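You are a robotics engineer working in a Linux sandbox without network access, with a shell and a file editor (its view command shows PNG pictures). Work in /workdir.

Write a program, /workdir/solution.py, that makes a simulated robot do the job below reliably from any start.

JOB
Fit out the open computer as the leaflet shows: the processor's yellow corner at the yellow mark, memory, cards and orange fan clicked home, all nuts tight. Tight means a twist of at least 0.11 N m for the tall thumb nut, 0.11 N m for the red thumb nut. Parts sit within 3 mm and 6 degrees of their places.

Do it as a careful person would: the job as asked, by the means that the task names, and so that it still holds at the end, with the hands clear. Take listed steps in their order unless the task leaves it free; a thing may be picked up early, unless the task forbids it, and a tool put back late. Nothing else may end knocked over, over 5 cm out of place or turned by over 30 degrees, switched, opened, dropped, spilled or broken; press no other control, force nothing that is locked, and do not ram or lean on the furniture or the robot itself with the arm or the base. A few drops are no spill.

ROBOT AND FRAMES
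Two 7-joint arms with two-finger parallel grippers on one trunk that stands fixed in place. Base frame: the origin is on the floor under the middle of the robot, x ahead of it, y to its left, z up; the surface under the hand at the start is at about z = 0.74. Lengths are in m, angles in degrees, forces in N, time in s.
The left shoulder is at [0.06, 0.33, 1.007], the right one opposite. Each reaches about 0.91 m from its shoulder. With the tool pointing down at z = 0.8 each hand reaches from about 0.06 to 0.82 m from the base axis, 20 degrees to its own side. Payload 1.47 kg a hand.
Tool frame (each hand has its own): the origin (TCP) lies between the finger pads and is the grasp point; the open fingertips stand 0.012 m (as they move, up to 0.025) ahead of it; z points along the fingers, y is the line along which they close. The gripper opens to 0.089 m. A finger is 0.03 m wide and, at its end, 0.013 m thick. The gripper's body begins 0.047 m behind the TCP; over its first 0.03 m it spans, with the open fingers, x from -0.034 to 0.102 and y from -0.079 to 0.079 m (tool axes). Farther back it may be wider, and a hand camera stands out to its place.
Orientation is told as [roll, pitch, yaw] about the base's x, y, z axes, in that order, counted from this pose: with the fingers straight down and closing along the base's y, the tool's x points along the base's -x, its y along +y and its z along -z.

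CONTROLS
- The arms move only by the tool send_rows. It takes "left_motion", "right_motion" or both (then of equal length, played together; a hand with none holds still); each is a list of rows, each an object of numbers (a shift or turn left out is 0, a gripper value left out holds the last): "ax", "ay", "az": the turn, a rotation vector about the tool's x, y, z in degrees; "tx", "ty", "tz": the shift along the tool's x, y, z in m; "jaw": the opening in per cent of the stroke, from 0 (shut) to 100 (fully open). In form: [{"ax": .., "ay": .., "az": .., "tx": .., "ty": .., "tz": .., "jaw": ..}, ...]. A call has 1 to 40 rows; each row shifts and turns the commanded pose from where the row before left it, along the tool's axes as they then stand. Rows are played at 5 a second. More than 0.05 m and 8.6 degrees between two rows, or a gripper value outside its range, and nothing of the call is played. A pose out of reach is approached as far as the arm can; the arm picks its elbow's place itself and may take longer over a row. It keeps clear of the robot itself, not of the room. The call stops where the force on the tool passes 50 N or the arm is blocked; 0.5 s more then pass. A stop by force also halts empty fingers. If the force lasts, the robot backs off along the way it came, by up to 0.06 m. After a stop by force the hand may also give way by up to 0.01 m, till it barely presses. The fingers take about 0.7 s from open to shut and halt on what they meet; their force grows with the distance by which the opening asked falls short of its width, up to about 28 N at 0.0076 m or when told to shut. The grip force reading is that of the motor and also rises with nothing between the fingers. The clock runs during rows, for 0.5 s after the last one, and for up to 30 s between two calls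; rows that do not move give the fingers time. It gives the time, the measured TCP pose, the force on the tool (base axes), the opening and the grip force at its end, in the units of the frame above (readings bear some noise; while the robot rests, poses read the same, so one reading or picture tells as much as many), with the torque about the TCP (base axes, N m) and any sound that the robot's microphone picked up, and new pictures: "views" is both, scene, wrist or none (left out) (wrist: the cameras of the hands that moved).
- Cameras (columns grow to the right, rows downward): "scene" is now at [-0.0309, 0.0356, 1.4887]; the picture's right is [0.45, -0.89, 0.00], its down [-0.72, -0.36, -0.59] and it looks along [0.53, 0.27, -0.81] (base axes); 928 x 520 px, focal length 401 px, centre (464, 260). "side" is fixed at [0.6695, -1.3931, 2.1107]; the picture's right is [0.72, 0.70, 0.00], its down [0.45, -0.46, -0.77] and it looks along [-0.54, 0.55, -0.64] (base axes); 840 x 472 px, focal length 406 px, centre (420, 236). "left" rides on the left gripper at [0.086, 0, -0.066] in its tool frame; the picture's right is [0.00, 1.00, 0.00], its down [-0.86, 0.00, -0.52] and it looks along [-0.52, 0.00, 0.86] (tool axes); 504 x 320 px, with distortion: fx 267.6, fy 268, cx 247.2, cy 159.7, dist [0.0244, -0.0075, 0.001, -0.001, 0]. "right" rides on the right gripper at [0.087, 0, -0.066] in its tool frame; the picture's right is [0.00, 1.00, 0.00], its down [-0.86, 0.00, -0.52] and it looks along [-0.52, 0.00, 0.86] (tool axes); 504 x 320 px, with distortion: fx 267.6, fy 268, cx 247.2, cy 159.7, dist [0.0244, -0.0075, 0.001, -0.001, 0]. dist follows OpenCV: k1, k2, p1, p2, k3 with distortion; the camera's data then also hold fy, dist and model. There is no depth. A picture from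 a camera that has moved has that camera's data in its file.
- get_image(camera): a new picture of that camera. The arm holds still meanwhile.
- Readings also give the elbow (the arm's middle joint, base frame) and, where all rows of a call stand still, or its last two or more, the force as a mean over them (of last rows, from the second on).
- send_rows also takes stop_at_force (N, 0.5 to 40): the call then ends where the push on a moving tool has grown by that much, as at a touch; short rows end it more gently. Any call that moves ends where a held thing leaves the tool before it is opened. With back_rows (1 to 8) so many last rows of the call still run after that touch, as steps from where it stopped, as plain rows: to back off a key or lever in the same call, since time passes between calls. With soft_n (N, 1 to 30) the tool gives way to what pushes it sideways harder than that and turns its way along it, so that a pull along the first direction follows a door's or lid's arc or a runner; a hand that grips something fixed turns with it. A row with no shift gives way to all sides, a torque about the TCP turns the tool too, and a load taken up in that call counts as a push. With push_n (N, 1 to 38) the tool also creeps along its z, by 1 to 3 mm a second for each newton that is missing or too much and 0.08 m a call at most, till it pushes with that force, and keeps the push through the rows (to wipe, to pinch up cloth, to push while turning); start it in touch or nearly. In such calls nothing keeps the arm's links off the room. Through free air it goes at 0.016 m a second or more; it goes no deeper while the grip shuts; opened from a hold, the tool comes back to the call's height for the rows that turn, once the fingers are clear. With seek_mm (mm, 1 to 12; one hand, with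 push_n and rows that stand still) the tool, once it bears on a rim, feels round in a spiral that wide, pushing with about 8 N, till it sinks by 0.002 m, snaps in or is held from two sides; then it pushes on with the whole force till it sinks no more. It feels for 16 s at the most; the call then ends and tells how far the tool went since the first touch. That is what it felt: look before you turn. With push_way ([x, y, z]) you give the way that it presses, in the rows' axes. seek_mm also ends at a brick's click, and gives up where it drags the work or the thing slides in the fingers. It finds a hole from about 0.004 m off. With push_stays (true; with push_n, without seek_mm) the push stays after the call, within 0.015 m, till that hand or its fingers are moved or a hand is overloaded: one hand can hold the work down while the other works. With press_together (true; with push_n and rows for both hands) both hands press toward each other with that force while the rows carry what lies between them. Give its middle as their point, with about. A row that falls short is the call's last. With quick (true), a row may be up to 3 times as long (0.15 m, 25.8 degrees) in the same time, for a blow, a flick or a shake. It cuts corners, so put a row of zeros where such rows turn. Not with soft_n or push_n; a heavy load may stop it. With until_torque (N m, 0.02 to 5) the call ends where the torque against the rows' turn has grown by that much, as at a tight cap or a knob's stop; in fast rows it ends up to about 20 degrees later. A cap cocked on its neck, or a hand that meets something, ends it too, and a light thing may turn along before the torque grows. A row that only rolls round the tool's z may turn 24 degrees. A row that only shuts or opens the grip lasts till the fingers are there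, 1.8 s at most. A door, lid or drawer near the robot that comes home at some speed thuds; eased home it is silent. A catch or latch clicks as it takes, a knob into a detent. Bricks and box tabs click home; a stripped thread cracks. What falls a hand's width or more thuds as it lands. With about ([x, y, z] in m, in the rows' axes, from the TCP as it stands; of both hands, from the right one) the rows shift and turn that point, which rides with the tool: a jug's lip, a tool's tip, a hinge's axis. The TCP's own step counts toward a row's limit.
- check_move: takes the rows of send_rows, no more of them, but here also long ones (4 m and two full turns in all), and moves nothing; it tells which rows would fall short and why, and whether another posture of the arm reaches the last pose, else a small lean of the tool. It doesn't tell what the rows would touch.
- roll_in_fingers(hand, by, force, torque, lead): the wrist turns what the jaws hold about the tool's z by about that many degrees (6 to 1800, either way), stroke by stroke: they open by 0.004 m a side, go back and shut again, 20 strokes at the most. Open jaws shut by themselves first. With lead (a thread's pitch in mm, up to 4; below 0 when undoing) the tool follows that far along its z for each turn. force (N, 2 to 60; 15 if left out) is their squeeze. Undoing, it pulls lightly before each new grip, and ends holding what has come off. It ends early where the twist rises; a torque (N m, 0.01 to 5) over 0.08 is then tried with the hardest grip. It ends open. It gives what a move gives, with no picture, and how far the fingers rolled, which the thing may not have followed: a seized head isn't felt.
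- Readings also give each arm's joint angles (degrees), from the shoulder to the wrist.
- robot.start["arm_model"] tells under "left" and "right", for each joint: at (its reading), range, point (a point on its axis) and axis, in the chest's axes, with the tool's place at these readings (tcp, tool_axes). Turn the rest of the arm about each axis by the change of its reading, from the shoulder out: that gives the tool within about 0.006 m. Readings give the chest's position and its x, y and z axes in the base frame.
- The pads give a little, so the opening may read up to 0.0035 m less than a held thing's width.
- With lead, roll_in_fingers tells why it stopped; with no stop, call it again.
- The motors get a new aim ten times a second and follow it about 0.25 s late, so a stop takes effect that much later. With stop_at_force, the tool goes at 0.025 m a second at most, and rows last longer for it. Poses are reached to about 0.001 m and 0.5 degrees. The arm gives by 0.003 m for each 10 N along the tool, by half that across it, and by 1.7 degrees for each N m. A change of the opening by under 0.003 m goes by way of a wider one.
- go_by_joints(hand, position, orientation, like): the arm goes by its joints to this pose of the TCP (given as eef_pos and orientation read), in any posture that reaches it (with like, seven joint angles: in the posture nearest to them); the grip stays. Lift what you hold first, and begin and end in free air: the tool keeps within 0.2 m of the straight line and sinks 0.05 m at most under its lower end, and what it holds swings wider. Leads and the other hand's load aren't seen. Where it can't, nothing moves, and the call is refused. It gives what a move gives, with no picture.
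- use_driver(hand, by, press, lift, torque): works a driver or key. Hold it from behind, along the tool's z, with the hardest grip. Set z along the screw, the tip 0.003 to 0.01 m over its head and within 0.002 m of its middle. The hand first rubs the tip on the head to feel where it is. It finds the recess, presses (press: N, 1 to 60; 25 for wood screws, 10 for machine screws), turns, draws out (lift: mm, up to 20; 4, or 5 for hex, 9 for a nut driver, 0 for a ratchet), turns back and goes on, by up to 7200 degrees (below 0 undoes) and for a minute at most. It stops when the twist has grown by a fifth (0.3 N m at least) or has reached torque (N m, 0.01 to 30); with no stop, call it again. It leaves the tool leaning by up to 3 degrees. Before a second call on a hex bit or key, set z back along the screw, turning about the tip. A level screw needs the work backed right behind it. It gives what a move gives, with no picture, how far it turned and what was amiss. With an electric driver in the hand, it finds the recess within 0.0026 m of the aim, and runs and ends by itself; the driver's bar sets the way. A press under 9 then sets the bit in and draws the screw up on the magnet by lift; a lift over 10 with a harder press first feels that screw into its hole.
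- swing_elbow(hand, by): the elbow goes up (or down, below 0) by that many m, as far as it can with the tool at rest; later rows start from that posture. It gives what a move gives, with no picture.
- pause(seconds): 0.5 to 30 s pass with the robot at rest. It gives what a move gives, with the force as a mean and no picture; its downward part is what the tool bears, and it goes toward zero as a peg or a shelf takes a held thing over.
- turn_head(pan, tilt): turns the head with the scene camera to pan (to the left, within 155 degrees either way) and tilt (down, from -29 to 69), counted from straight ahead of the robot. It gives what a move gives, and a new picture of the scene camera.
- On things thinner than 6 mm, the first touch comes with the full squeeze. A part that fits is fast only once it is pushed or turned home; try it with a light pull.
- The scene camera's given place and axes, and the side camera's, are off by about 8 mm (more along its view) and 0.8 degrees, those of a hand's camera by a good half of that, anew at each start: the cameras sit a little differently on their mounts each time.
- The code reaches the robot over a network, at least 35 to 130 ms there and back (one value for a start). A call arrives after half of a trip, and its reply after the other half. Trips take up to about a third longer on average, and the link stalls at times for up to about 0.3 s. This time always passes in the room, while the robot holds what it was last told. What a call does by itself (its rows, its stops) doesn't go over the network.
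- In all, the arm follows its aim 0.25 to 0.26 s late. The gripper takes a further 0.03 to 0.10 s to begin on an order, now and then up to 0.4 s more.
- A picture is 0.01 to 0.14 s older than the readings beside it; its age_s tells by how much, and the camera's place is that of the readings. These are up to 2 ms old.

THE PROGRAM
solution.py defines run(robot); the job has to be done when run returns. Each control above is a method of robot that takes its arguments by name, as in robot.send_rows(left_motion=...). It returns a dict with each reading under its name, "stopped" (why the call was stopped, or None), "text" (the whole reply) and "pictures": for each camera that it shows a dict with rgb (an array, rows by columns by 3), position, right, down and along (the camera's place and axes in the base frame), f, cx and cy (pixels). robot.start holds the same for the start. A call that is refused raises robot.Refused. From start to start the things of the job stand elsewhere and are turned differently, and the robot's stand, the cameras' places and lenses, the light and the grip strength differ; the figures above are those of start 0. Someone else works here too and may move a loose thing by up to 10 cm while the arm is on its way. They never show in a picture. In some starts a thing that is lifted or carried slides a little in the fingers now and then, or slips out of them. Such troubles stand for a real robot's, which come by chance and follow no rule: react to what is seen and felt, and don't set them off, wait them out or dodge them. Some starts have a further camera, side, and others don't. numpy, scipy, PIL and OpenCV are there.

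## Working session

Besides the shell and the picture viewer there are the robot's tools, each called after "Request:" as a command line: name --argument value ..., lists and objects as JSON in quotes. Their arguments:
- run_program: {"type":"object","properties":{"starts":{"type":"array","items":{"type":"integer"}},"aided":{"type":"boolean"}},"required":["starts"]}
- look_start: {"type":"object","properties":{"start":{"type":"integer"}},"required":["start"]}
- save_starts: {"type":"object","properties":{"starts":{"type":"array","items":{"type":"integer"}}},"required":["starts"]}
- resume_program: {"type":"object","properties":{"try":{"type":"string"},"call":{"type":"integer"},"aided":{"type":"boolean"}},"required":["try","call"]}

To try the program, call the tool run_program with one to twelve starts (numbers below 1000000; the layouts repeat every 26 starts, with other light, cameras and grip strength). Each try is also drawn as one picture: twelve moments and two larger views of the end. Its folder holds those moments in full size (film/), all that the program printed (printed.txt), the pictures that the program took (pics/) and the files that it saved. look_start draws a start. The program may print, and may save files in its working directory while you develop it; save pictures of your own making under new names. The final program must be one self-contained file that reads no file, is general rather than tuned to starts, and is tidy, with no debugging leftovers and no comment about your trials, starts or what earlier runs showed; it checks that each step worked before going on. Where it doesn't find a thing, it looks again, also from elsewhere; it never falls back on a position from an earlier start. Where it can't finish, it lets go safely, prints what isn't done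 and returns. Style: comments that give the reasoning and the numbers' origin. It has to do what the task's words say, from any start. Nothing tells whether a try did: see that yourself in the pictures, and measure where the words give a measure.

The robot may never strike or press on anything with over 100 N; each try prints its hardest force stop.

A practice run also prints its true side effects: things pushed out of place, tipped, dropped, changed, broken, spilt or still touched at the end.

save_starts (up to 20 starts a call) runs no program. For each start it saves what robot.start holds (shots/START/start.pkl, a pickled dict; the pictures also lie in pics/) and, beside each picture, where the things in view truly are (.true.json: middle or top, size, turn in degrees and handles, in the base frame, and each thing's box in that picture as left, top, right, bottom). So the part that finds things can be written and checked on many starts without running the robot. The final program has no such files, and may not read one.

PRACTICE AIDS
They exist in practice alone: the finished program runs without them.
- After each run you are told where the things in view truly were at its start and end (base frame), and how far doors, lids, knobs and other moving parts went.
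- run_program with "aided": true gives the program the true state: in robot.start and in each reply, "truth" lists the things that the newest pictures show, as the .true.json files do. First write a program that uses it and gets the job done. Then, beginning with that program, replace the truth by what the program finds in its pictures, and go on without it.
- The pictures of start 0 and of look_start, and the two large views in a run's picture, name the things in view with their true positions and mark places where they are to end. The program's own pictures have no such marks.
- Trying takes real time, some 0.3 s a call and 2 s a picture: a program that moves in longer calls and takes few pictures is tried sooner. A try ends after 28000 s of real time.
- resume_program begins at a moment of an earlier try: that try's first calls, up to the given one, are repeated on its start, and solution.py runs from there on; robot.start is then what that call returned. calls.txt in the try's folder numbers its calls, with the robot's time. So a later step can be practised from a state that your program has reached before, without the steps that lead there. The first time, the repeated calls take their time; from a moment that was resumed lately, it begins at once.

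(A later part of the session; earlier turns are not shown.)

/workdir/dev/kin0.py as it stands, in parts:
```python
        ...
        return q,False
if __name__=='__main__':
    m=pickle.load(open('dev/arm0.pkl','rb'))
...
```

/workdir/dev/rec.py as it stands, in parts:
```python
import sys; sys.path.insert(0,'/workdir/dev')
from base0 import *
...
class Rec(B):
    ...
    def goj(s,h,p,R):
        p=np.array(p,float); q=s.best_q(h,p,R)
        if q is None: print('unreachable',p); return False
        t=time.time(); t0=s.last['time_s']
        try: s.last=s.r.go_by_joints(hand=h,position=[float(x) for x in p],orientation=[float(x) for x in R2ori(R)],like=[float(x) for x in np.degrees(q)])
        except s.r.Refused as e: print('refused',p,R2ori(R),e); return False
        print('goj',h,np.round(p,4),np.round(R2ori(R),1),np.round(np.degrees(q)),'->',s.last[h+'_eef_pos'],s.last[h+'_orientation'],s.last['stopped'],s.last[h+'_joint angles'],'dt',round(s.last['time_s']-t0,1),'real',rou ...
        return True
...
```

Request:
run_program --starts '[11,25,21,15]' --aided true

```text
start 11: the program ran to its end; ended at 121 s after 117 calls; force stops 0; side effects: none; picture: runs/006_start11/film.png
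truly, at the start (base frame, m): open computer case middle [0.474, 0.33, 0.787], turned -92.0 degrees; processor middle [0.735, -0.045, 0.742], turned -155.0 degrees; heat sink middle [0.531, 0.114, 0.757], turned 2.0 degrees; disk drive middle [0.569, 0.608, 0.787], turned -91.0 degrees; disk drive middle [0.611, 0.607, 0.787], turned -91.0 degrees; disk drive middle [0.653, 0.606, 0.787], turned -91.0 degrees; clamp bar middle [0.43, 0.773, 0.745], turned 107.0 degrees; case fan middle [0.366, 0.117, 0.77], turned -87.0 degrees; case fan middle [0.391, 0.035, 0.77], turned -71.0 degrees; power supply middle [0.49, -0.018, 0.781], turned 89.0 degrees; tall thumb nut middle [0.772, 0.115, 0.763], turned 23.0 degrees; tall thumb nut middle [0.728, 0.178, 0.763], turned -135.0 degrees; orange fan middle [0.571, 0.008, 0.749], turned -92.0 degrees; memory stick middle [0.401, 0.61, 0.768], turned -1.0 degrees; memory stick middle [0.443, 0.61, 0.768], turned -1.0 degrees; graphics card middle [0.52, 0.616, 0.784], turned -91.0 degrees
truly, at the end (base frame, m): open computer case middle [0.474, 0.33, 0.787], turned -92.0 degrees; processor middle [0.735, -0.045, 0.742], turned -155.0 degrees; heat sink middle [0.531, 0.114, 0.757], turned 2.0 degrees; disk drive middle [0.569, 0.608, 0.787], turned -91.0 degrees; disk drive middle [0.611, 0.607, 0.787], turned -91.0 degrees; disk drive middle [0.653, 0.606, 0.787], turned -91.0 degrees; clamp bar middle [0.43, 0.773, 0.745], turned 107.0 degrees; case fan middle [0.366, 0.117, 0.77], turned -87.0 degrees; case fan middle [0.391, 0.035, 0.77], turned -71.0 degrees; power supply middle [0.49, -0.018, 0.781], turned 89.0 degrees; tall thumb nut middle [0.772, 0.115, 0.763], turned 23.0 degrees; tall thumb nut middle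 [0.728, 0.178, 0.763], turned -135.0 degrees; orange fan middle [0.571, 0.008, 0.749], turned -92.0 degrees; memory stick middle [0.401, 0.61, 0.768], turned -1.0 degrees; memory stick middle [0.443, 0.61, 0.768], turned -1.0 degrees; graphics card middle [0.52, 0.616, 0.784], turned -91.0 degrees
rows t 84.8 real 0.96
goj left [0.4214 0.6295 0.96  ] [  0.  -5. 130.] [-34.   1.  -3. 117.  -6.  62. -85.] -> [0.4212, 0.6296, 0.9597] [0.1, -5.1, 130.0] None [-37.7, 0.6, 0.4, 117.5, -5.8, 62.3, -84.6] dt 2.3 real 2.32
move left [0.4214 0.6295 0.8891] [  0.  -5. 130.] -> [0.4226, 0.6307, 0.8898] [-0.1, -4.8, 130.1] None [-37.6, 5.8, -0.2, 123.6, -6.1, 50.9, -83.8] 2 rows t 88.0 real 1.11
move left [0.5214 0.6295 0.8891] [  0.  -5. 130.] -> [0.5194, 0.6287, 0.8883] [0.0, -5.2, 130.2] None [-29.1, 19.7, -2.2, 104.6, -5.2, 56.5, -78.2] 3 rows t 91.0 real 1.99
move left [0.6014 0.6295 0.8891] [  0.  -5. 130.] -> [0.6032, 0.6277, 0.8885] [0.0, -5.2, 129.7] None [-26.3, 34.0, -1.0, 82.6, -4.9, 64.6, -75.3] 3 rows t 93.3 real 1.2
move left [0.603  0.6279 0.96  ] [  0.   -5.2 129.7] -> [0.6031, 0.6306, 0.9602] [0.0, -5.1, 129.7] None [-26.5, 31.6, -0.9, 74.6, -4.6, 74.8, -76.3] 2 rows t 95.4 real 1.24
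goj left [0.4208 0.6294 0.96  ] [ 0. -5. 70.] [ -40.   -3.    1.  122.   -3.   56. -147.] -> [0.4201, 0.6296, 0.9599] [0.0, -5.0, 70.2] None [-39.5, -2.8, 0.9, 122.4, -3.0, 56.1, -146.8] dt 3.0 real 3.11
move left [0.4208 0.6294 0.8891] [ 0. -5. 70.] -> [0.4211, 0.629, 0.8898] [-0.1, -5.1, 69.7] None [-39.1, 2.6, 0.4, 128.6, -3.6, 44.4, -146.5] 2 rows t 99.3 real 1.73
move left [0.5208 0.6294 0.8891] [ 0. -5. 70.] -> [0.5227, 0.6305, 0.8872] [0.1, -4.8, 70.2] None [-34.6, 17.6, 2.7, 109.1, -5.0, 49.7, -138.8] 3 rows t 102.3 real 1.91
move left [0.6008 0.6294 0.8891] [ 0. -5. 70.] -> [0.601, 0.6278, 0.89] [-0.1, -5.1, 69.8] None [-30.7, 29.5, 3.7, 90.7, -6.2, 56.2, -134.5] 2 rows t 104.5 real 1.27
move left [0.6005 0.6282 0.96  ] [-0.2 -5.2 69.7] -> [0.6, 0.6283, 0.9608] [-0.2, -5.2, 69.7] None [-30.9, 26.1, 4.1, 84.0, -5.6, 66.1, -135.5] 2 rows t 107.3 real 1.77
goj left [0.4204 0.63   0.96  ] [ 0. -5.  0.] [-41.  -2.  -0. 122.   4.  57. 137.] -> [0.4209, 0.6297, 0.9585] [0.2, -5.3, 0.0] None [-34.4, -2.5, -6.6, 122.1, 3.6, 56.4, 137.1] dt 6.1 real 6.41
move left [0.4204 0.63   0.8891] [ 0. -5.  0.] -> [0.4204, 0.6309, 0.8905] [-0.2, -4.8, 0.0] None [-34.2, 3.0, -6.9, 127.7, 5.1, 45.9, 135.4] 2 rows t 114.4 real 1.79
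move left [0.5204 0.63   0.8891] [ 0. -5.  0.] -> [0.5213, 0.6328, 0.8897] [-0.1, -4.7, 0.0] None [-34.6, 17.2, 0.5, 109.0, 3.4, 50.0, 143.8] 3 rows t 116.6 real 1.37
move left [0.6004 0.63   0.8891] [ 0. -5.  0.] -> [0.5995, 0.6299, 0.8923] [0.3, -5.1, 0.0] None [-30.3, 28.7, 0.7, 91.8, 2.6, 54.8, 148.8] 2 rows t 119.4 real 2.03
T1 1797835025.4087408

start 25: the program ran to its end; ended at 124 s after 117 calls; force stops 0; side effects: none; picture: runs/006_start25/film.png
truly, at the start (base frame, m): open computer case middle [0.475, 0.29, 0.787], turned -90.0 degrees; processor middle [0.762, -0.061, 0.742], turned -62.0 degrees; heat sink middle [0.535, 0.048, 0.757], turned -8.0 degrees; disk drive middle [0.573, 0.582, 0.787], turned -89.0 degrees; disk drive middle [0.615, 0.582, 0.787], turned -89.0 degrees; disk drive middle [0.657, 0.583, 0.787], turned -89.0 degrees; clamp bar middle [0.344, 0.625, 0.745], turned -94.0 degrees; case fan middle [0.407, 0.075, 0.77], turned 51.0 degrees; case fan middle [0.38, 0.022, 0.77], turned -90.0 degrees; power supply middle [0.393, -0.042, 0.781], turned -173.0 degrees; tall thumb nut middle [0.731, 0.145, 0.763], turned 36.0 degrees; tall thumb nut middle [0.64, 0.062, 0.773], turned -115.0 degrees; orange fan middle [0.569, -0.094, 0.749], turned -33.0 degrees; memory stick middle [0.405, 0.58, 0.768], turned 1.0 degrees; memory stick middle [0.447, 0.58, 0.768], turned 1.0 degrees; graphics card middle [0.524, 0.589, 0.784], turned -89.0 degrees
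truly, at the end (base frame, m): open computer case middle [0.475, 0.29, 0.787], turned -90.0 degrees; processor middle [0.762, -0.061, 0.742], turned -62.0 degrees; heat sink middle [0.535, 0.048, 0.757], turned -8.0 degrees; disk drive middle [0.573, 0.582, 0.787], turned -89.0 degrees; disk drive middle [0.615, 0.582, 0.787], turned -89.0 degrees; disk drive middle [0.657, 0.583, 0.787], turned -89.0 degrees; clamp bar middle [0.344, 0.625, 0.745], turned -94.0 degrees; case fan middle [0.407, 0.075, 0.77], turned 51.0 degrees; case fan middle [0.38, 0.022, 0.77], turned -90.0 degrees; power supply middle [0.393, -0.042, 0.781], turned -173.0 degrees; tall thumb nut middle [0.731, 0.145, 0.763], turned 36.0 degrees; tall thumb nut middle [0.64, 0.062, 0.773], turned -115.0 degrees; orange fan middle [0.569, -0.094, 0.749], turned -33.0 degrees; graphics card middle [0.524, 0.589, 0.784], turned -89.0 degrees; network card middle [0.482, 0.594, 0.784], turned -89.0 degrees; red thumb nut middle [0.661, 0.098, 0.76], turned -92.0 degrees
1.67
goj left [0.4254 0.5995 0.96  ] [  0.  -5. 130.] [-31.  -2.  -3. 120.  -6.  62. -81.] -> [0.4251, 0.5996, 0.9607] [-0.1, -5.0, 130.1] None [-33.7, -2.1, -0.4, 120.6, -5.7, 62.1, -81.3] dt 2.4 real 3.06
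move left [0.4254 0.5995 0.8891] [  0.  -5. 130.] -> [0.4276, 0.6032, 0.8891] [0.4, -5.1, 129.9] None [-33.6, 4.0, -1.0, 126.0, -6.4, 51.0, -80.7] 2 rows t 94.1 real 1.06
move left [0.5254 0.5995 0.8891] [  0.  -5. 130.] -> [0.5211, 0.5954, 0.8871] [-0.2, -5.0, 130.1] None [-29.3, 17.4, 1.3, 108.4, -6.6, 55.4, -74.2] 3 rows t 96.5 real 1.29
move left [0.6054 0.5995 0.8891] [  0.  -5. 130.] -> [0.6053, 0.6, 0.8886] [0.0, -5.0, 130.0] None [-24.5, 32.1, -0.2, 85.8, -5.2, 63.6, -72.3] 3 rows t 99.0 real 1.48
move left [0.6051 0.6002 0.96  ] [-1.0e-01 -5.0e+00  1.3e+02] -> [0.6047, 0.6009, 0.9602] [-0.1, -4.9, 130.0] None [-24.6, 28.9, -0.1, 79.0, -4.9, 73.5, -73.2] 2 rows t 101.1 real 1.02
goj left [0.4248 0.5994 0.96  ] [ 0. -5. 70.] [ -36.   -6.    1.  125.   -3.   56. -143.] -> [0.4232, 0.5993, 0.9602] [-0.3, -4.8, 70.3] None [-35.8, -5.6, 0.4, 125.4, -3.1, 56.0, -143.5] dt 2.4 real 2.5
move left [0.4248 0.5994 0.8891] [ 0. -5. 70.] -> [0.4291, 0.6027, 0.8885] [0.2, -5.2, 69.6] None [-35.4, 0.9, 0.1, 130.9, -4.5, 44.2, -142.6] 2 rows t 104.6 real 2.0
move left [0.5248 0.5994 0.8891] [ 0. -5. 70.] -> [0.5253, 0.5985, 0.8886] [0.2, -4.8, 70.0] None [-31.3, 15.0, 2.5, 112.5, -5.3, 49.2, -135.6] 3 rows t 107.0 real 1.47
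move left [0.6048 0.5994 0.8891] [ 0. -5. 70.] -> [0.6017, 0.6016, 0.8892] [0.0, -5.0, 69.9] None [-28.2, 27.4, 3.4, 94.2, -6.2, 55.0, -131.8] 2 rows t 109.2 real 1.11
move left [0.6015 0.6007 0.96  ] [-0.2 -5.3 70. ] -> [0.6004, 0.5964, 0.9596] [-0.2, -5.1, 70.0] None [-28.2, 23.5, 3.9, 88.2, -5.6, 64.8, -132.4] 2 rows t 111.3 real 1.06
goj left [0.4244 0.6    0.96  ] [ 0. -5.  0.] [-37.  -5.  -0. 125.   4.  56. 140.] -> [0.4235, 0.6003, 0.9604] [0.0, -4.9, -0.2] None [-29.4, -5.4, -8.2, 125.1, 2.6, 56.5, 140.9] dt 6.2 real 6.22
move left [0.4244 0.6    0.8891] [ 0. -5.  0.] -> [0.4251, 0.597, 0.8875] [0.0, -4.9, 0.3] None [-29.0, 0.1, -8.2, 131.7, 4.2, 44.3, 140.2] 2 rows t 118.5 real 1.89
move left [0.5244 0.6    0.8891] [ 0. -5.  0.] -> [0.5248, 0.6019, 0.891] [0.0, -4.8, -0.1] None [-25.5, 14.7, -6.0, 112.5, 5.4, 48.7, 145.3] 3 rows t 120.9 real 1.37
move left [0.6044 0.6    0.8891] [ 0. -5.  0.] -> [0.6055, 0.5981, 0.8889] [0.0, -5.0, -0.1] None [-22.6, 27.5, -5.2, 94.3, 5.7, 54.0, 149.7] 2 rows t 123.2 real 1.37
T1 1797835027.7862656

start 21: the program ran to its end; ended at 121 s after 117 calls; force stops 0; side effects: none; picture: runs/006_start21/film.png
truly, at the start (base frame, m): open computer case middle [0.463, 0.237, 0.787], turned -91.0 degrees; processor middle [0.654, -0.169, 0.742], turned 136.0 degrees; heat sink middle [0.566, -0.012, 0.757], turned 95.0 degrees; disk drive middle [0.568, 0.545, 0.787], turned -89.0 degrees; disk drive middle [0.61, 0.546, 0.787], turned -89.0 degrees; disk drive middle [0.652, 0.546, 0.787], turned -89.0 degrees; clamp bar middle [0.354, 0.534, 0.745], turned -88.0 degrees; case fan middle [0.373, 0.006, 0.77], turned -92.0 degrees; case fan middle [0.475, 0.005, 0.77], turned 152.0 degrees;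 power supply middle [0.389, -0.159, 0.781], turned -101.0 degrees; tall thumb nut middle [0.64, 0.208, 0.763], turned 124.0 degrees; tall thumb nut middle [0.761, -0.027, 0.763], turned 52.0 degrees; orange fan middle [0.54, -0.12, 0.749], turned 92.0 degrees; memory stick middle [0.4, 0.543, 0.768], turned 1.0 degrees; memory stick middle [0.442, 0.543, 0.768], turned 1.0 degrees; graphics card middle [0.519, 0.552, 0.784], turned -89.0 degrees
truly, at the end (base frame, m): open computer case middle [0.463, 0.237, 0.787], turned -91.0 degrees; processor middle [0.654, -0.169, 0.742], turned 136.0 degrees; heat sink middle [0.566, -0.012, 0.757], turned 95.0 degrees; disk drive middle [0.568, 0.545, 0.787], turned -89.0 degrees; disk drive middle [0.61, 0.546, 0.787], turned -89.0 degrees; disk drive middle [0.652, 0.546, 0.787], turned -89.0 degrees; clamp bar middle [0.354, 0.534, 0.745], turned -88.0 degrees; case fan middle [0.373, 0.006, 0.77], turned -92.0 degrees; case fan middle [0.475, 0.005, 0.77], turned 152.0 degrees; power supply middle [0.389, -0.159, 0.781], turned -101.0 degrees; tall thumb nut middle [0.64, 0.208, 0.763], turned 124.0 degrees; tall thumb nut middle [0.761, -0.027, 0.763], turned 52.0 degrees; orange fan middle [0.54, -0.12, 0.749], turned 92.0 degrees; memory stick middle [0.4, 0.543, 0.768], turned 1.0 degrees; memory stick middle [0.442, 0.543, 0.768], turned 1.0 degrees; graphics card middle [0.519, 0.552, 0.784], turned -89.0 degrees
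.24
goj left [0.4204 0.5625 0.96  ] [  0.  -5. 130.] [-28.  -7.  -2. 125.  -6.  62. -78.] -> [0.4205, 0.5626, 0.9597] [0.2, -4.8, 130.0] None [-27.6, -6.4, -2.8, 125.0, -5.8, 62.5, -77.6] dt 3.0 real 3.03
move left [0.4204 0.5625 0.8891] [  0.  -5. 130.] -> [0.4194, 0.5623, 0.8914] [-0.5, -5.0, 130.1] None [-27.4, -1.8, -3.3, 132.2, -6.6, 50.2, -76.4] 2 rows t 91.4 real 1.77
move left [0.5204 0.5625 0.8891] [  0.  -5. 130.] -> [0.5189, 0.5637, 0.889] [0.3, -5.4, 130.1] None [-24.1, 14.6, -1.0, 111.8, -6.0, 55.4, -71.5] 3 rows t 93.6 real 1.32
move left [0.6004 0.5625 0.8891] [  0.  -5. 130.] -> [0.6039, 0.5629, 0.8899] [0.2, -4.8, 130.0] None [-21.8, 28.6, 0.3, 90.8, -5.3, 62.4, -69.0] 3 rows t 95.9 real 1.27
move left [0.6037 0.5628 0.96  ] [ 1.0e-01 -4.8e+00  1.3e+02] -> [0.6031, 0.5612, 0.9579] [0.1, -4.8, 130.0] None [-21.7, 24.8, 0.4, 85.3, -5.0, 71.5, -69.7] 2 rows t 98.0 real 1.1
goj left [0.4198 0.5624 0.96  ] [ 0. -5. 70.] [ -32.  -10.    1.  130.   -4.   56. -140.] -> [0.4188, 0.5625, 0.9605] [-0.1, -5.0, 70.3] None [-30.5, -10.2, -1.0, 130.2, -3.9, 56.1, -139.2] dt 2.2 real 2.23
move left [0.4198 0.5624 0.8891] [ 0. -5. 70.] -> [0.4214, 0.5615, 0.8878] [0.0, -5.1, 69.7] None [-30.1, -3.8, -1.5, 136.4, -4.6, 43.5, -138.6] 2 rows t 101.3 real 1.25
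move left [0.5198 0.5624 0.8891] [ 0. -5. 70.] -> [0.521, 0.5642, 0.8868] [0.2, -4.9, 69.8] None [-26.6, 11.9, 0.9, 117.0, -5.0, 47.8, -132.6] 3 rows t 103.6 real 1.3
move left [0.5998 0.5624 0.8891] [ 0. -5. 70.] -> [0.5985, 0.5605, 0.8912] [0.1, -5.0, 69.9] None [-23.7, 24.0, 2.1, 99.0, -5.7, 54.0, -128.7] 2 rows t 105.7 real 1.11
move left [0.5977 0.5605 0.96  ] [-0.  -5.  69.9] -> [0.5992, 0.5607, 0.9622] [0.0, -5.1, 69.9] None [-23.9, 20.3, 2.5, 92.2, -5.1, 64.3, -129.7] 2 rows t 107.9 real 1.14
goj left [0.4194 0.563  0.96  ] [ 0. -5.  0.] [-33. -10.  -1. 130.   3.  56. 144.] -> [0.4181, 0.563, 0.9615] [0.0, -4.7, -0.3] None [-34.5, -10.3, 0.3, 130.2, 3.3, 56.1, 143.8] dt 6.1 real 6.18
move left [0.4194 0.563  0.8891] [ 0. -5.  0.] -> [0.4234, 0.5629, 0.8881] [-0.2, -5.2, 0.3] None [-34.2, -4.0, 0.2, 136.4, 4.5, 43.3, 143.2] 2 rows t 115.0 real 1.86
move left [0.5194 0.563  0.8891] [ 0. -5.  0.] -> [0.5178, 0.5641, 0.8884] [-0.2, -5.1, 0.3] None [-30.3, 10.5, 2.5, 118.8, 2.8, 46.2, 150.5] 3 rows t 117.3 real 1.41
move left [0.5994 0.563  0.8891] [ 0. -5.  0.] -> [0.6016, 0.5613, 0.8872] [-0.2, -5.1, 0.0] None [-26.4, 23.7, 2.8, 100.1, 1.5, 51.5, 155.2] 3 rows t 119.6 real 1.32
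T1 1797835025.836839

start 15: the program ran to its end; ended at 124 s after 117 calls; force stops 0; side effects: none; picture: runs/006_start15/film.png
truly, at the start (base frame, m): open computer case middle [0.461, 0.251, 0.787], turned -87.0 degrees; processor middle [0.539, -0.095, 0.761], turned 46.0 degrees; heat sink middle [0.559, -0.005, 0.757], turned -163.0 degrees; disk drive middle [0.555, 0.545, 0.787], turned -89.0 degrees; disk drive middle [0.597, 0.545, 0.787], turned -89.0 degrees; disk drive middle [0.639, 0.546, 0.787], turned -89.0 degrees; clamp bar middle [0.338, 0.502, 0.745], turned -84.0 degrees; case fan middle [0.448, -0.029, 0.77], turned -95.0 degrees; case fan middle [0.423, 0.018, 0.77], turned -92.0 degrees; power supply middle [0.402, -0.147, 0.781], turned -64.0 degrees; tall thumb nut middle [0.644, 0.241, 0.763], turned -40.0 degrees; tall thumb nut middle [0.717, -0.074, 0.763], turned 119.0 degrees; orange fan middle [0.513, -0.103, 0.749], turned -171.0 degrees; memory stick middle [0.387, 0.542, 0.768], turned 1.0 degrees; memory stick middle [0.429, 0.542, 0.768], turned 1.0 degrees; graphics card middle [0.529, 0.681, 0.748], turned 160.0 degrees
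truly, at the end (base frame, m): open computer case middle [0.461, 0.251, 0.787], turned -87.0 degrees; processor middle [0.539, -0.095, 0.761], turned 46.0 degrees; heat sink middle [0.559, -0.005, 0.757], turned -163.0 degrees; disk drive middle [0.555, 0.545, 0.787], turned -89.0 degrees; disk drive middle [0.597, 0.545, 0.787], turned -89.0 degrees; disk drive middle [0.639, 0.546, 0.787], turned -89.0 degrees; case fan middle [0.448, -0.029, 0.77], turned -95.0 degrees; case fan middle [0.423, 0.018, 0.77], turned -92.0 degrees; power supply middle [0.402, -0.147, 0.781], turned -64.0 degrees; tall thumb nut middle [0.644, 0.241, 0.763], turned -40.0 degrees; tall thumb nut middle [0.717, -0.074, 0.763], turned 119.0 degrees; orange fan middle [0.513, -0.103, 0.749], turned -171.0 degrees; graphics card middle [0.529, 0.681, 0.748], turned 160.0 degrees; network card middle [0.464, 0.556, 0.784], turned -89.0 degrees; red thumb nut middle [0.722, 0.074, 0.75], turned 40.0 degrees; red thumb nut middle [0.665, -0.056, 0.76], turned -90.0 degrees
eal 1.7
goj left [0.4074 0.5615 0.96  ] [  0.  -5. 130.] [-29.  -9.  -2. 128.  -6.  62. -78.] -> [0.4076, 0.5611, 0.9605] [0.0, -5.1, 130.1] None [-33.3, -8.7, 2.0, 127.6, -5.3, 62.1, -78.7] dt 2.4 real 2.62
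move left [0.4074 0.5615 0.8891] [  0.  -5. 130.] -> [0.4085, 0.5619, 0.8888] [0.0, -5.1, 130.0] None [-33.0, -3.0, 1.6, 134.0, -6.4, 50.0, -77.2] 2 rows t 91.1 real 1.83
move left [0.5074 0.5615 0.8891] [  0.  -5. 130.] -> [0.5087, 0.5609, 0.8894] [0.0, -5.1, 130.0] None [-29.2, 12.4, 4.0, 114.7, -7.0, 54.5, -71.1] 3 rows t 94.3 real 2.1
move left [0.5874 0.5615 0.8891] [  0.  -5. 130.] -> [0.585, 0.5598, 0.8901] [0.2, -5.0, 130.0] None [-23.6, 25.2, 1.9, 95.9, -6.3, 60.7, -68.7] 2 rows t 96.6 real 1.26
move left [0.586  0.5614 0.96  ] [ 1.000e-01 -4.900e+00  1.301e+02] -> [0.5847, 0.5621, 0.9577] [0.1, -4.9, 130.0] None [-23.8, 21.9, 2.0, 89.5, -5.7, 70.3, -70.0] 2 rows t 98.8 real 1.09
goj left [0.4068 0.5614 0.96  ] [ 0. -5. 70.] [ -33.  -12.    1.  132.   -4.   56. -140.] -> [0.4073, 0.5607, 0.9592] [0.0, -5.2, 70.2] None [-31.3, -12.4, -0.8, 132.5, -4.0, 56.0, -139.8] dt 3.0 real 2.97
move left [0.4068 0.5614 0.8891] [ 0. -5. 70.] -> [0.4063, 0.563, 0.8905] [0.2, -4.8, 69.5] None [-31.0, -6.6, -1.7, 138.5, -4.7, 44.4, -139.8] 2 rows t 102.8 real 1.86
move left [0.5068 0.5614 0.8891] [ 0. -5. 70.] -> [0.5081, 0.5629, 0.889] [-0.1, -4.9, 70.1] None [-27.4, 9.3, 1.1, 120.1, -4.7, 47.1, -133.1] 3 rows t 105.2 real 1.49
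move left [0.5868 0.5614 0.8891] [ 0. -5. 70.] -> [0.5868, 0.5574, 0.8892] [0.1, -5.1, 69.9] None [-24.2, 21.6, 2.4, 102.6, -6.0, 52.6, -128.7] 2 rows t 107.4 real 1.12
move left [0.5869 0.5572 0.96  ] [ 0.  -5.2 69.9] -> [0.586, 0.5572, 0.9586] [0.0, -5.2, 69.8] None [-24.5, 17.4, 2.7, 97.0, -5.2, 62.2, -129.7] 2 rows t 109.7 real 1.19
goj left [0.4064 0.562  0.96  ] [ 0. -5.  0.] [-34. -13.  -1. 132.   3.  56. 143.] -> [0.4064, 0.562, 0.9592] [0.1, -5.2, 0.1] None [-37.6, -12.6, 2.3, 132.6, 4.1, 55.7, 142.4] dt 6.2 real 6.38
move left [0.4064 0.562  0.8891] [ 0. -5.  0.] -> [0.406, 0.5617, 0.8899] [-0.1, -4.8, 0.0] None [-37.3, -6.8, 2.3, 139.1, 4.5, 43.9, 141.8] 2 rows t 116.9 real 1.83
move left [0.5064 0.562  0.8891] [ 0. -5.  0.] -> [0.5056, 0.562, 0.8888] [0.0, -4.8, 0.1] None [-33.3, 8.7, 5.1, 121.1, 2.2, 45.9, 150.2] 3 rows t 120.1 real 1.74
move left [0.5864 0.562  0.8891] [ 0. -5.  0.] -> [0.5892, 0.5615, 0.8905] [0.0, -4.8, 0.0] None [-29.0, 21.5, 5.2, 103.1, 0.2, 51.0, 155.7] 3 rows t 123.2 real 2.15
T1 1797835030.8731444
```

```bash
cd /workdir; grep -h T0 runs/006*/printed.txt; cat > dev/show.py <<'EOF'
import pickle,cv2,numpy as np,sys
def sheet(ims,cols,out,scale=1.0,labels=None):
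    ims=[cv2.resize(np.ascontiguousarray(i),None,fx=scale,fy=scale,interpolation=cv2.INTER_CUBIC if scale>1 else cv2.INTER_AREA) for i in ims]
    if labels is not None:
        for i,l in zip(ims,labels): cv2.putText(i,str(l),(4,16),0,0.55,(0,255,255),1,cv2.LINE_AA)
    H=max(i.shape[0] for i in ims); W=max(i.shape[1] for i in ims)
    ims=[np.pad(i,((0,H-i.shape[0]),(0,W-i.shape[1]),(0,0))) for i in ims]
    while len(ims)%cols: ims.append(ims[0]*0)
    cv2.imwrite(out,np.vstack([np.hstack(ims[i:i+cols]) for i in range(0,len(ims),cols)]))
def gam(im,g=0.7): return (255*(im/255.)**g).astype(np.uint8)
if __name__=='__main__':
    sh=pickle.load(open(sys.argv[1]+'/shots.pkl','rb'))
    idx=eval(sys.argv[2]); cols=int(sys.argv[3]); sc=float(sys.argv[4])
    sheet([gam(sh[i]['rgb'][::-1,::-1,::-1]) for i in idx],cols,'/workdir/tmp/a.png',sc,list(idx))
EOF
python3 dev/show.py runs/006_start11 "[0,1,2,3,5,7,8,10,12,13,15,17]" 3 1.2
```

```text
T0 1797834847.0224035
T0 1797834849.2467587
T0 1797834848.403896
T0 1797834848.9956083
```

View /workdir/tmp/a.png

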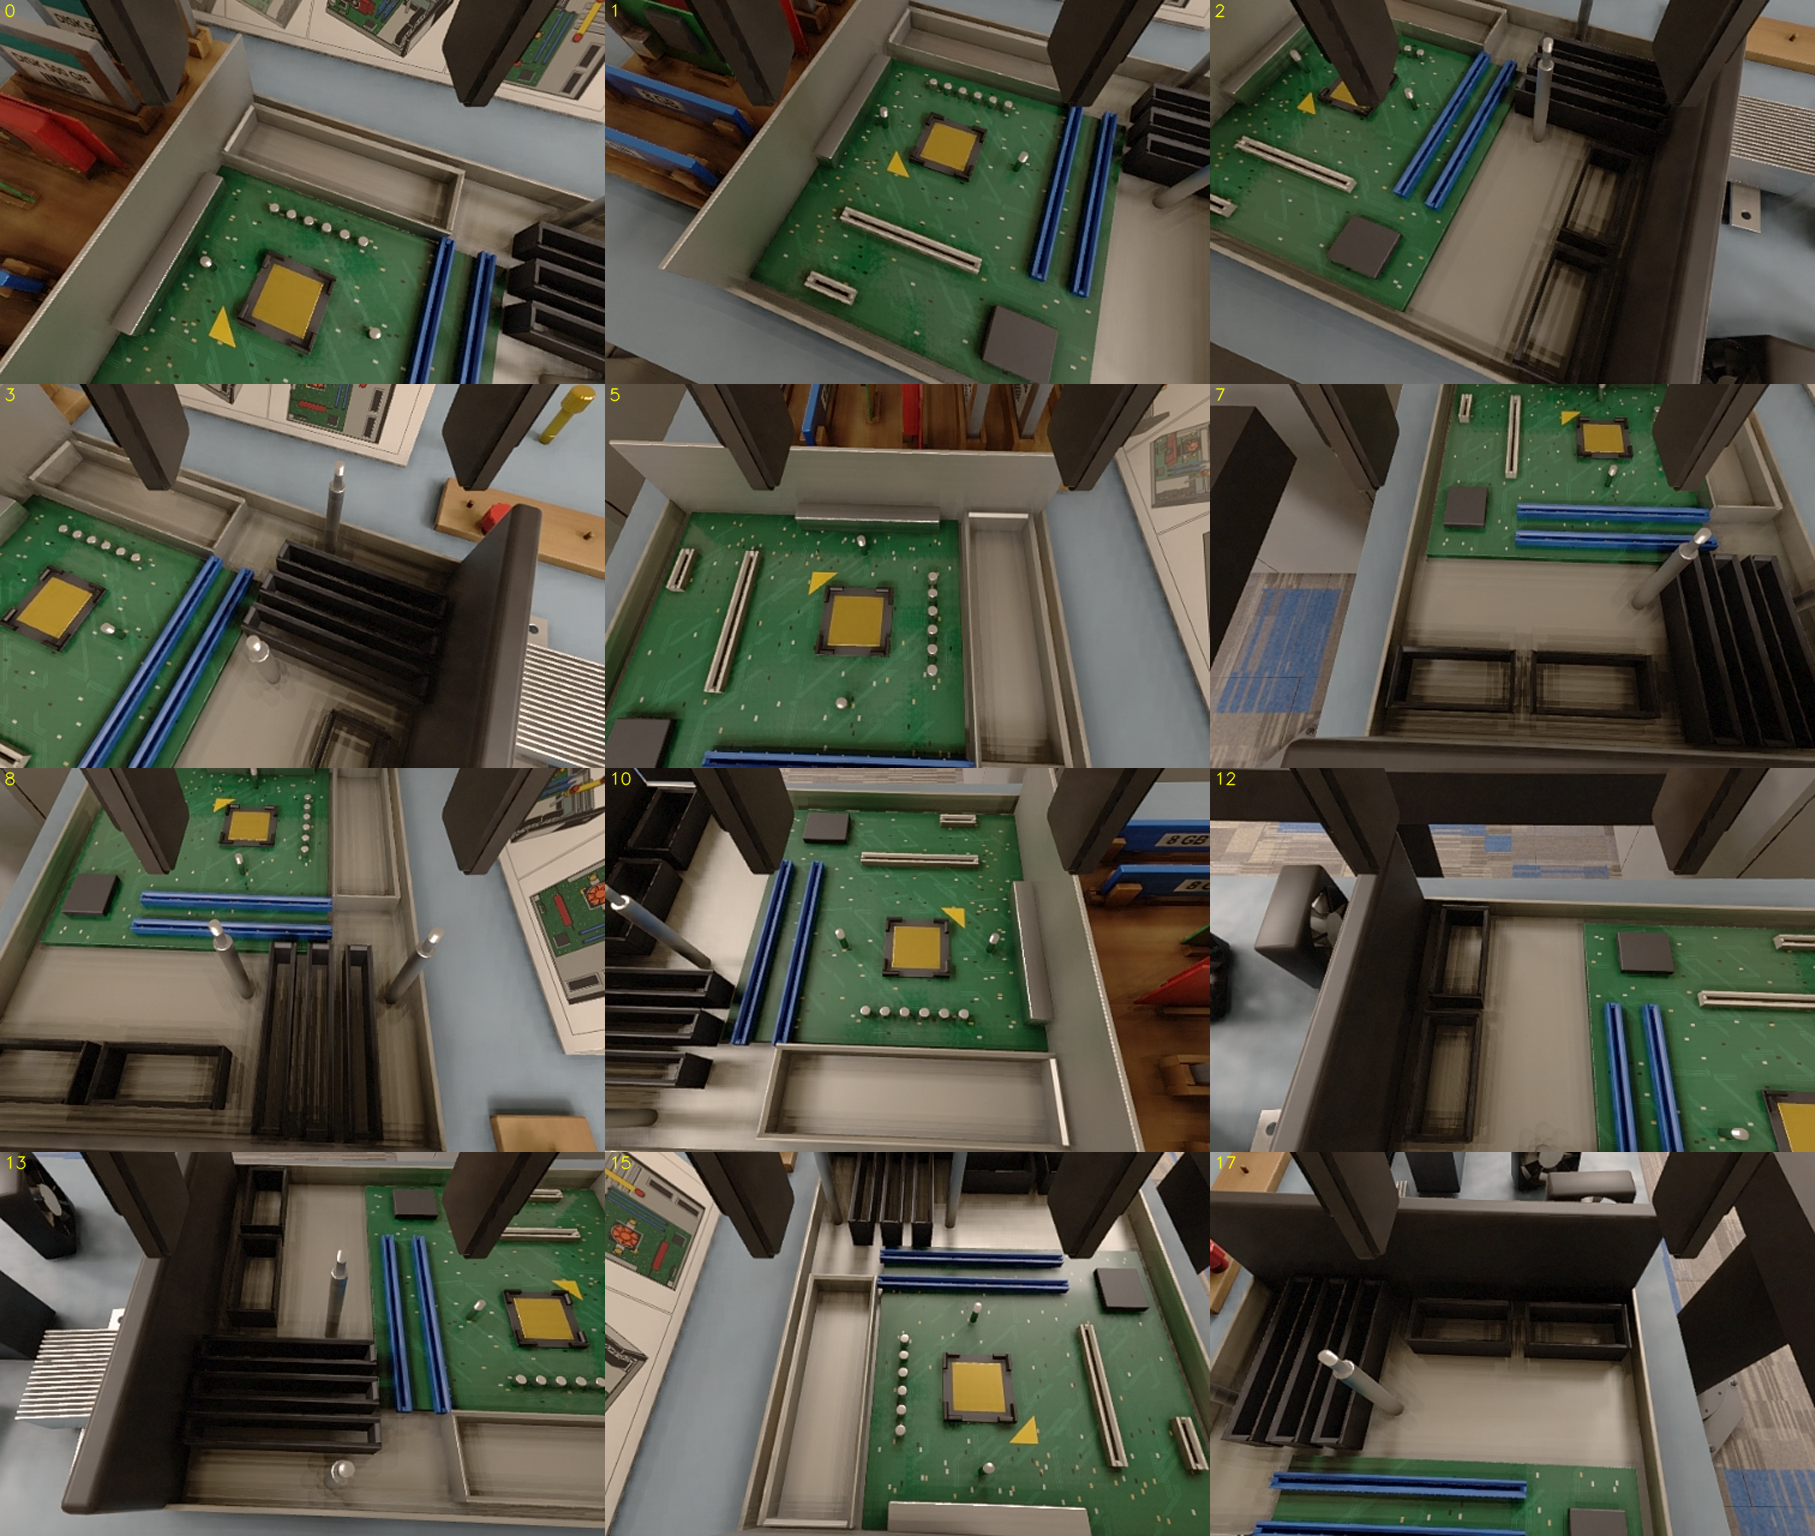

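```bash
cd /workdir; cat > dev/ba.py <<'EOF'
import pickle,cv2,numpy as np,sys
from scipy.spatial.transform import Rotation as Rot
from scipy.optimize import least_squares
from scipy.sparse import lil_matrix
import scipy.sparse as sp, scipy.sparse.linalg as spl
sys.path.insert(0,'/workdir/dev')
from kin0 import *
def camK(p): return np.array([[p['f'],0,p['cx']],[0,p['fy'],p['cy']],[0,0,1]])
def camR(p):
    M=np.array([p['right'],p['down'],p['along']]).T
    U,S,V=np.linalg.svd(M); return U@V
def tracks(sh):
    sift=cv2.SIFT_create(contrastThreshold=0.012,nfeatures=2500,enable_precise_upscale=True)
    F=[]
    for p in sh:
        g=cv2.cvtColor((255*(p['rgb']/255.)**0.7).astype(np.uint8),cv2.COLOR_RGB2GRAY)
        m=np.full(g.shape,255,np.uint8); m[222:,:150]=0; m[222:,340:]=0
        k,d=sift.detectAndCompute(g,m)
        uv=np.array([x.pt for x in k]); sz=np.array([x.size for x in k]); ok=sz<9
        uv=uv[ok]; d=d[ok]; d=np.sqrt(d/d.sum(1,keepdims=True))
        n=cv2.undistortPoints(uv[:,None],camK(p),np.array(p['dist']))[:,0]
        ray=np.c_[n,np.ones(len(n))]@camR(p).T; ray/=np.linalg.norm(ray,axis=1)[:,None]
        F.append((uv,d,n,ray))
    par={}
    def find(a):
        while par.setdefault(a,a)!=a: a=par[a]
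        return a
    for i in range(len(sh)):
        for j in range(i):
            S=F[i][1]@F[j][1].T
            a=S.argmax(1); b=S.argmax(0); ii=np.nonzero(b[a]==np.arange(len(a)))[0]; jj=a[ii]
            top=np.sort(S[ii],1)[:,-2:]; ok=np.sqrt(np.maximum(0,2-2*top[:,1]))<0.8*np.sqrt(2-2*top[:,0])
            ii,jj=ii[ok],jj[ok]
            r1,r2=F[i][3][ii],F[j][3][jj]; bl=sh[j]['position']-sh[i]['position']
            n=np.cross(r1,r2); nn=np.linalg.norm(n,axis=1)+1e-9
            t1=(np.cross(bl,r2)*n).sum(1)/nn**2; X=sh[i]['position']+r1*t1[:,None]
            ok=(np.abs(n@bl)/nn<0.012)&(X[:,2]>0.72)&(X[:,2]<0.86)
            if ok.sum()<8: continue
            for u,v in zip(ii[ok],jj[ok]): par[find((i,u))]=find((j,v))
    T={}
    for a in list(par): T.setdefault(find(a),[]).append(a)
    obs=[];X=[]
    for t in T.values():
        if len(t)<2 or len(set(a for a,b in t))<len(t): continue
        A=np.zeros((3,3));bb=np.zeros(3)
        for i,u in t:
            P=np.eye(3)-np.outer(F[i][3][u],F[i][3][u]);A+=P;bb+=P@sh[i]['position']
        if np.linalg.eigvalsh(A)[0]<0.02: continue
        for i,u in t: obs.append((i,len(X),*F[i][2][u]))
        X.append(np.linalg.solve(A,bb))
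    return np.array(obs),np.array(X)
def solve(sh,obs,X,sp_=0.002,sr=0.004,free_f=True):
    n=len(sh); ci=obs[:,0].astype(int); xi=obs[:,1].astype(int); uv=obs[:,2:]
    Rc=np.array([camR(p) for p in sh]); Pc=np.array([p['position'] for p in sh])
    def cams(x):
        he=x[:6]; d=x[9:9+6*n].reshape(n,6)
        Rh=Rot.from_rotvec(he[3:]).as_matrix()
        Rd=Rot.from_rotvec(d[:,3:]).as_matrix()
        tcp=np.array([p['tcp'] for p in sh])
        P=tcp+np.einsum('nij,nj->ni',Rd,Pc+Rc@he[:3]-tcp)+d[:,:3]
        return Rd@Rc@Rh,P
    def res(x):
        R,P=cams(x); Xp=x[9+6*n:].reshape(-1,3)
        c=np.einsum('nji,nj->ni',R[ci],Xp[xi]-P[ci])
        return ((c[:,:2]/c[:,2:]*(1+x[6])+x[7:9]-uv)*268)
    x=np.r_[np.zeros(9+6*n),X.ravel()]; m=len(obs)
    prior=np.r_[[1/0.005]*3,[1/0.01]*3,[1/0.02 if free_f else 1e6],[1/0.01 if free_f else 1e6]*2,np.tile([1/sp_]*3+[1/sr]*3,n),np.zeros(X.size)+1e-3]
    for it in range(25):
        r=res(x); e=np.linalg.norm(r,axis=1); sc=max(0.3,6*0.75**it); w=1/np.sqrt(1+(e/sc)**2)/0.3
        rows=[];cols=[];vals=[]
        for k in range(18):
            dx=np.zeros_like(x)
            if k<9: dx[k]=1e-6; col=np.full(m,k)
            elif k<15: dx[9+k-9:9+6*n:6]=1e-6; col=9+6*ci+k-9
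            else: dx[9+6*n+k-15::3]=1e-6; col=9+6*n+3*xi+k-15
            J=(res(x+dx)-r)/1e-6*w[:,None]
            rows.append(np.arange(2*m));cols.append(np.repeat(col,2));vals.append(J.ravel())
        J=sp.csr_matrix((np.concatenate(vals),(np.concatenate(rows),np.concatenate(cols))),shape=(2*m,len(x)))
        x0=np.r_[x[:9+6*n],np.zeros(X.size)]
        H=J.T@J+sp.diags(prior**2+1); g=J.T@(r*w[:,None]).ravel()+prior**2*x0
        x=x-spl.spsolve(H.tocsc(),g)
    e=np.linalg.norm(res(x),axis=1)
    return x,cams(x),e,ci
if __name__=='__main__':
    np.set_printoptions(precision=2,suppress=True,linewidth=150)
    for run in sys.argv[1:]:
        sh=pickle.load(open(run+'/shots.pkl','rb'))
        obs,X=tracks(sh); print(run,len(obs),len(X))
        for s1,s2 in ((0.002,0.004),(1e-5,1e-5)):
            x,(R,P),e,ci=solve(sh,obs,X,s1,s2)
            d=x[9:9+6*len(sh)].reshape(-1,6)
            print(' he mm',x[:3]*1e3,'deg',np.degrees(x[3:6]),'f',x[6]*100,'c',x[7:9]*268,'median e',np.median(e),'dev mm',d[:,:3].std(0)*1e3,'deg',np.degrees(d[:,3:].std(0)))
            if s1>1e-4:
                pickle.dump((R,P,x[6:9],x[9+6*len(sh):].reshape(-1,3)),open(run+'/ba.pkl','wb'))
                if run==sys.argv[1]: print(np.c_[d[:,:3]*1e3,np.degrees(d[:,3:]),np.bincount(ci,minlength=len(sh))][:20])
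EOF
time python3 dev/ba.py runs/006_start11 runs/006_start25 runs/006_start21 runs/006_start15
```

```text
runs/006_start11 2312 889
 he mm [ 2.38 -3.01 -0.4 ] deg [ 0.3  -0.17 -0.12] f 0.019783736666744822 c [-1.07 -0.7 ] median e 0.13713814688003834 dev mm [0.71 0.62 0.66] deg [0.12 0.08 0.08]
[[ -0.1   -0.05   0.69  -0.     0.05  -0.06 112.  ]
 [ -0.37   0.27   1.22  -0.3   -0.12  -0.11  90.  ]
 [ -1.38  -0.36   0.94  -0.03  -0.05   0.12  96.  ]
 [  0.61  -1.04   0.    -0.01   0.05   0.06 103.  ]
 [ -0.52   0.74  -0.09  -0.19   0.09   0.02 151.  ]
 [  0.38   0.49   0.77  -0.01   0.02  -0.03 112.  ]
 [ -0.03   0.25   0.32   0.17   0.06   0.07 116.  ]
 [  1.85  -0.06   0.04   0.1    0.17   0.01  66.  ]
 [ -0.56   0.08  -0.39   0.16  -0.04   0.07  73.  ]
 [  0.02  -1.05  -0.86   0.18   0.01   0.07 148.  ]
 [  0.57   0.55   0.18   0.    -0.06  -0.05  98.  ]
 [ -0.44   0.41  -0.1   -0.09  -0.06  -0.03  97.  ]
 [  0.71   0.23   1.47  -0.16  -0.13  -0.17  62.  ]
 [ -0.77   0.21  -1.03   0.2    0.1   -0.06  85.  ]
 [ -0.02   0.04  -0.87  -0.05  -0.05   0.    99.  ]
 [ -1.55   0.07  -1.14   0.01  -0.07  -0.03 129.  ]
 [  0.6   -0.66  -0.58  -0.03   0.13  -0.07 103.  ]
 [  0.61  -0.11  -0.75  -0.18  -0.05   0.14  34.  ]
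 [  0.24  -0.17  -0.03   0.24  -0.04   0.    32.  ]
 [  0.18   0.16   0.21  -0.06  -0.05   0.02 133.  ]]
 he mm [ 1.31 -4.24  2.65] deg [ 0.23 -0.1   0.07] f 0.5523620265126794 c [-1.56  0.63] median e 0.25184671206676335 dev mm [0. 0. 0.] deg [0. 0. 0.]
runs/006_start25 2519 973
 he mm [-3.85  1.48  3.52] deg [0.15 0.3  0.04] f -0.4307390198549831 c [-0.02 -1.23] median e 0.1263506788011125 dev mm [1.33 0.93 1.16] deg [0.1  0.11 0.1 ]
 he mm [-4.28  1.53  3.47] deg [0.19 0.31 0.24] f -0.015050412080708259 c [ 0.11 -0.78] median e 0.23071402481204173 dev mm [0. 0. 0.] deg [0. 0. 0.]
runs/006_start21 1953 766
 he mm [-0.18 -0.03  0.37] deg [-0.15 -0.63  0.23] f -0.3315391137242629 c [ 0.37 -0.67] median e 0.13255656502623486 dev mm [0.57 0.77 0.61] deg [0.12 0.07 0.1 ]
 he mm [-1.69 -1.37 -0.3 ] deg [-0.36 -0.56  0.42] f -0.5558377080071158 c [-0.79 -1.7 ] median e 0.219564405167668 dev mm [0. 0. 0.] deg [0. 0. 0.]
runs/006_start15 3675 1365
 he mm [ 1.82 -0.95 -2.06] deg [-0.55  0.16  0.47] f -0.29892987715843444 c [-0.72 -0.53] median e 0.1354648046887117 dev mm [0.69 0.75 0.73] deg [0.11 0.12 0.09]
 he mm [ 1.76 -0.17 -1.66] deg [-0.41  0.09  0.44] f -0.9587968394221509 c [-1.45 -1.19] median e 0.24677302371471294 dev mm [0. 0. 0.] deg [0. 0. 0.]
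real	3m25.728s
user	3m25.719s
sys	0m10.367s
```

```bash
cd /workdir; python3 - <<'EOF'
import sys; sys.path.insert(0,'dev')
from show import *
a=pickle.load(open('runs/006_start11/shots.pkl','rb')); b=pickle.load(open('runs/006_start15/shots.pkl','rb')); c=pickle.load(open('runs/006_start21/shots.pkl','rb'))
L=[a[20],a[21],a[24],a[27],a[30],a[33],b[21],b[24],b[30],c[21],c[24],c[33]]
sheet([gam(p['rgb'][::-1,::-1,::-1]) for p in L],3,'tmp/a.png',1.2,range(12))
EOF
```

```text
(no output)
```

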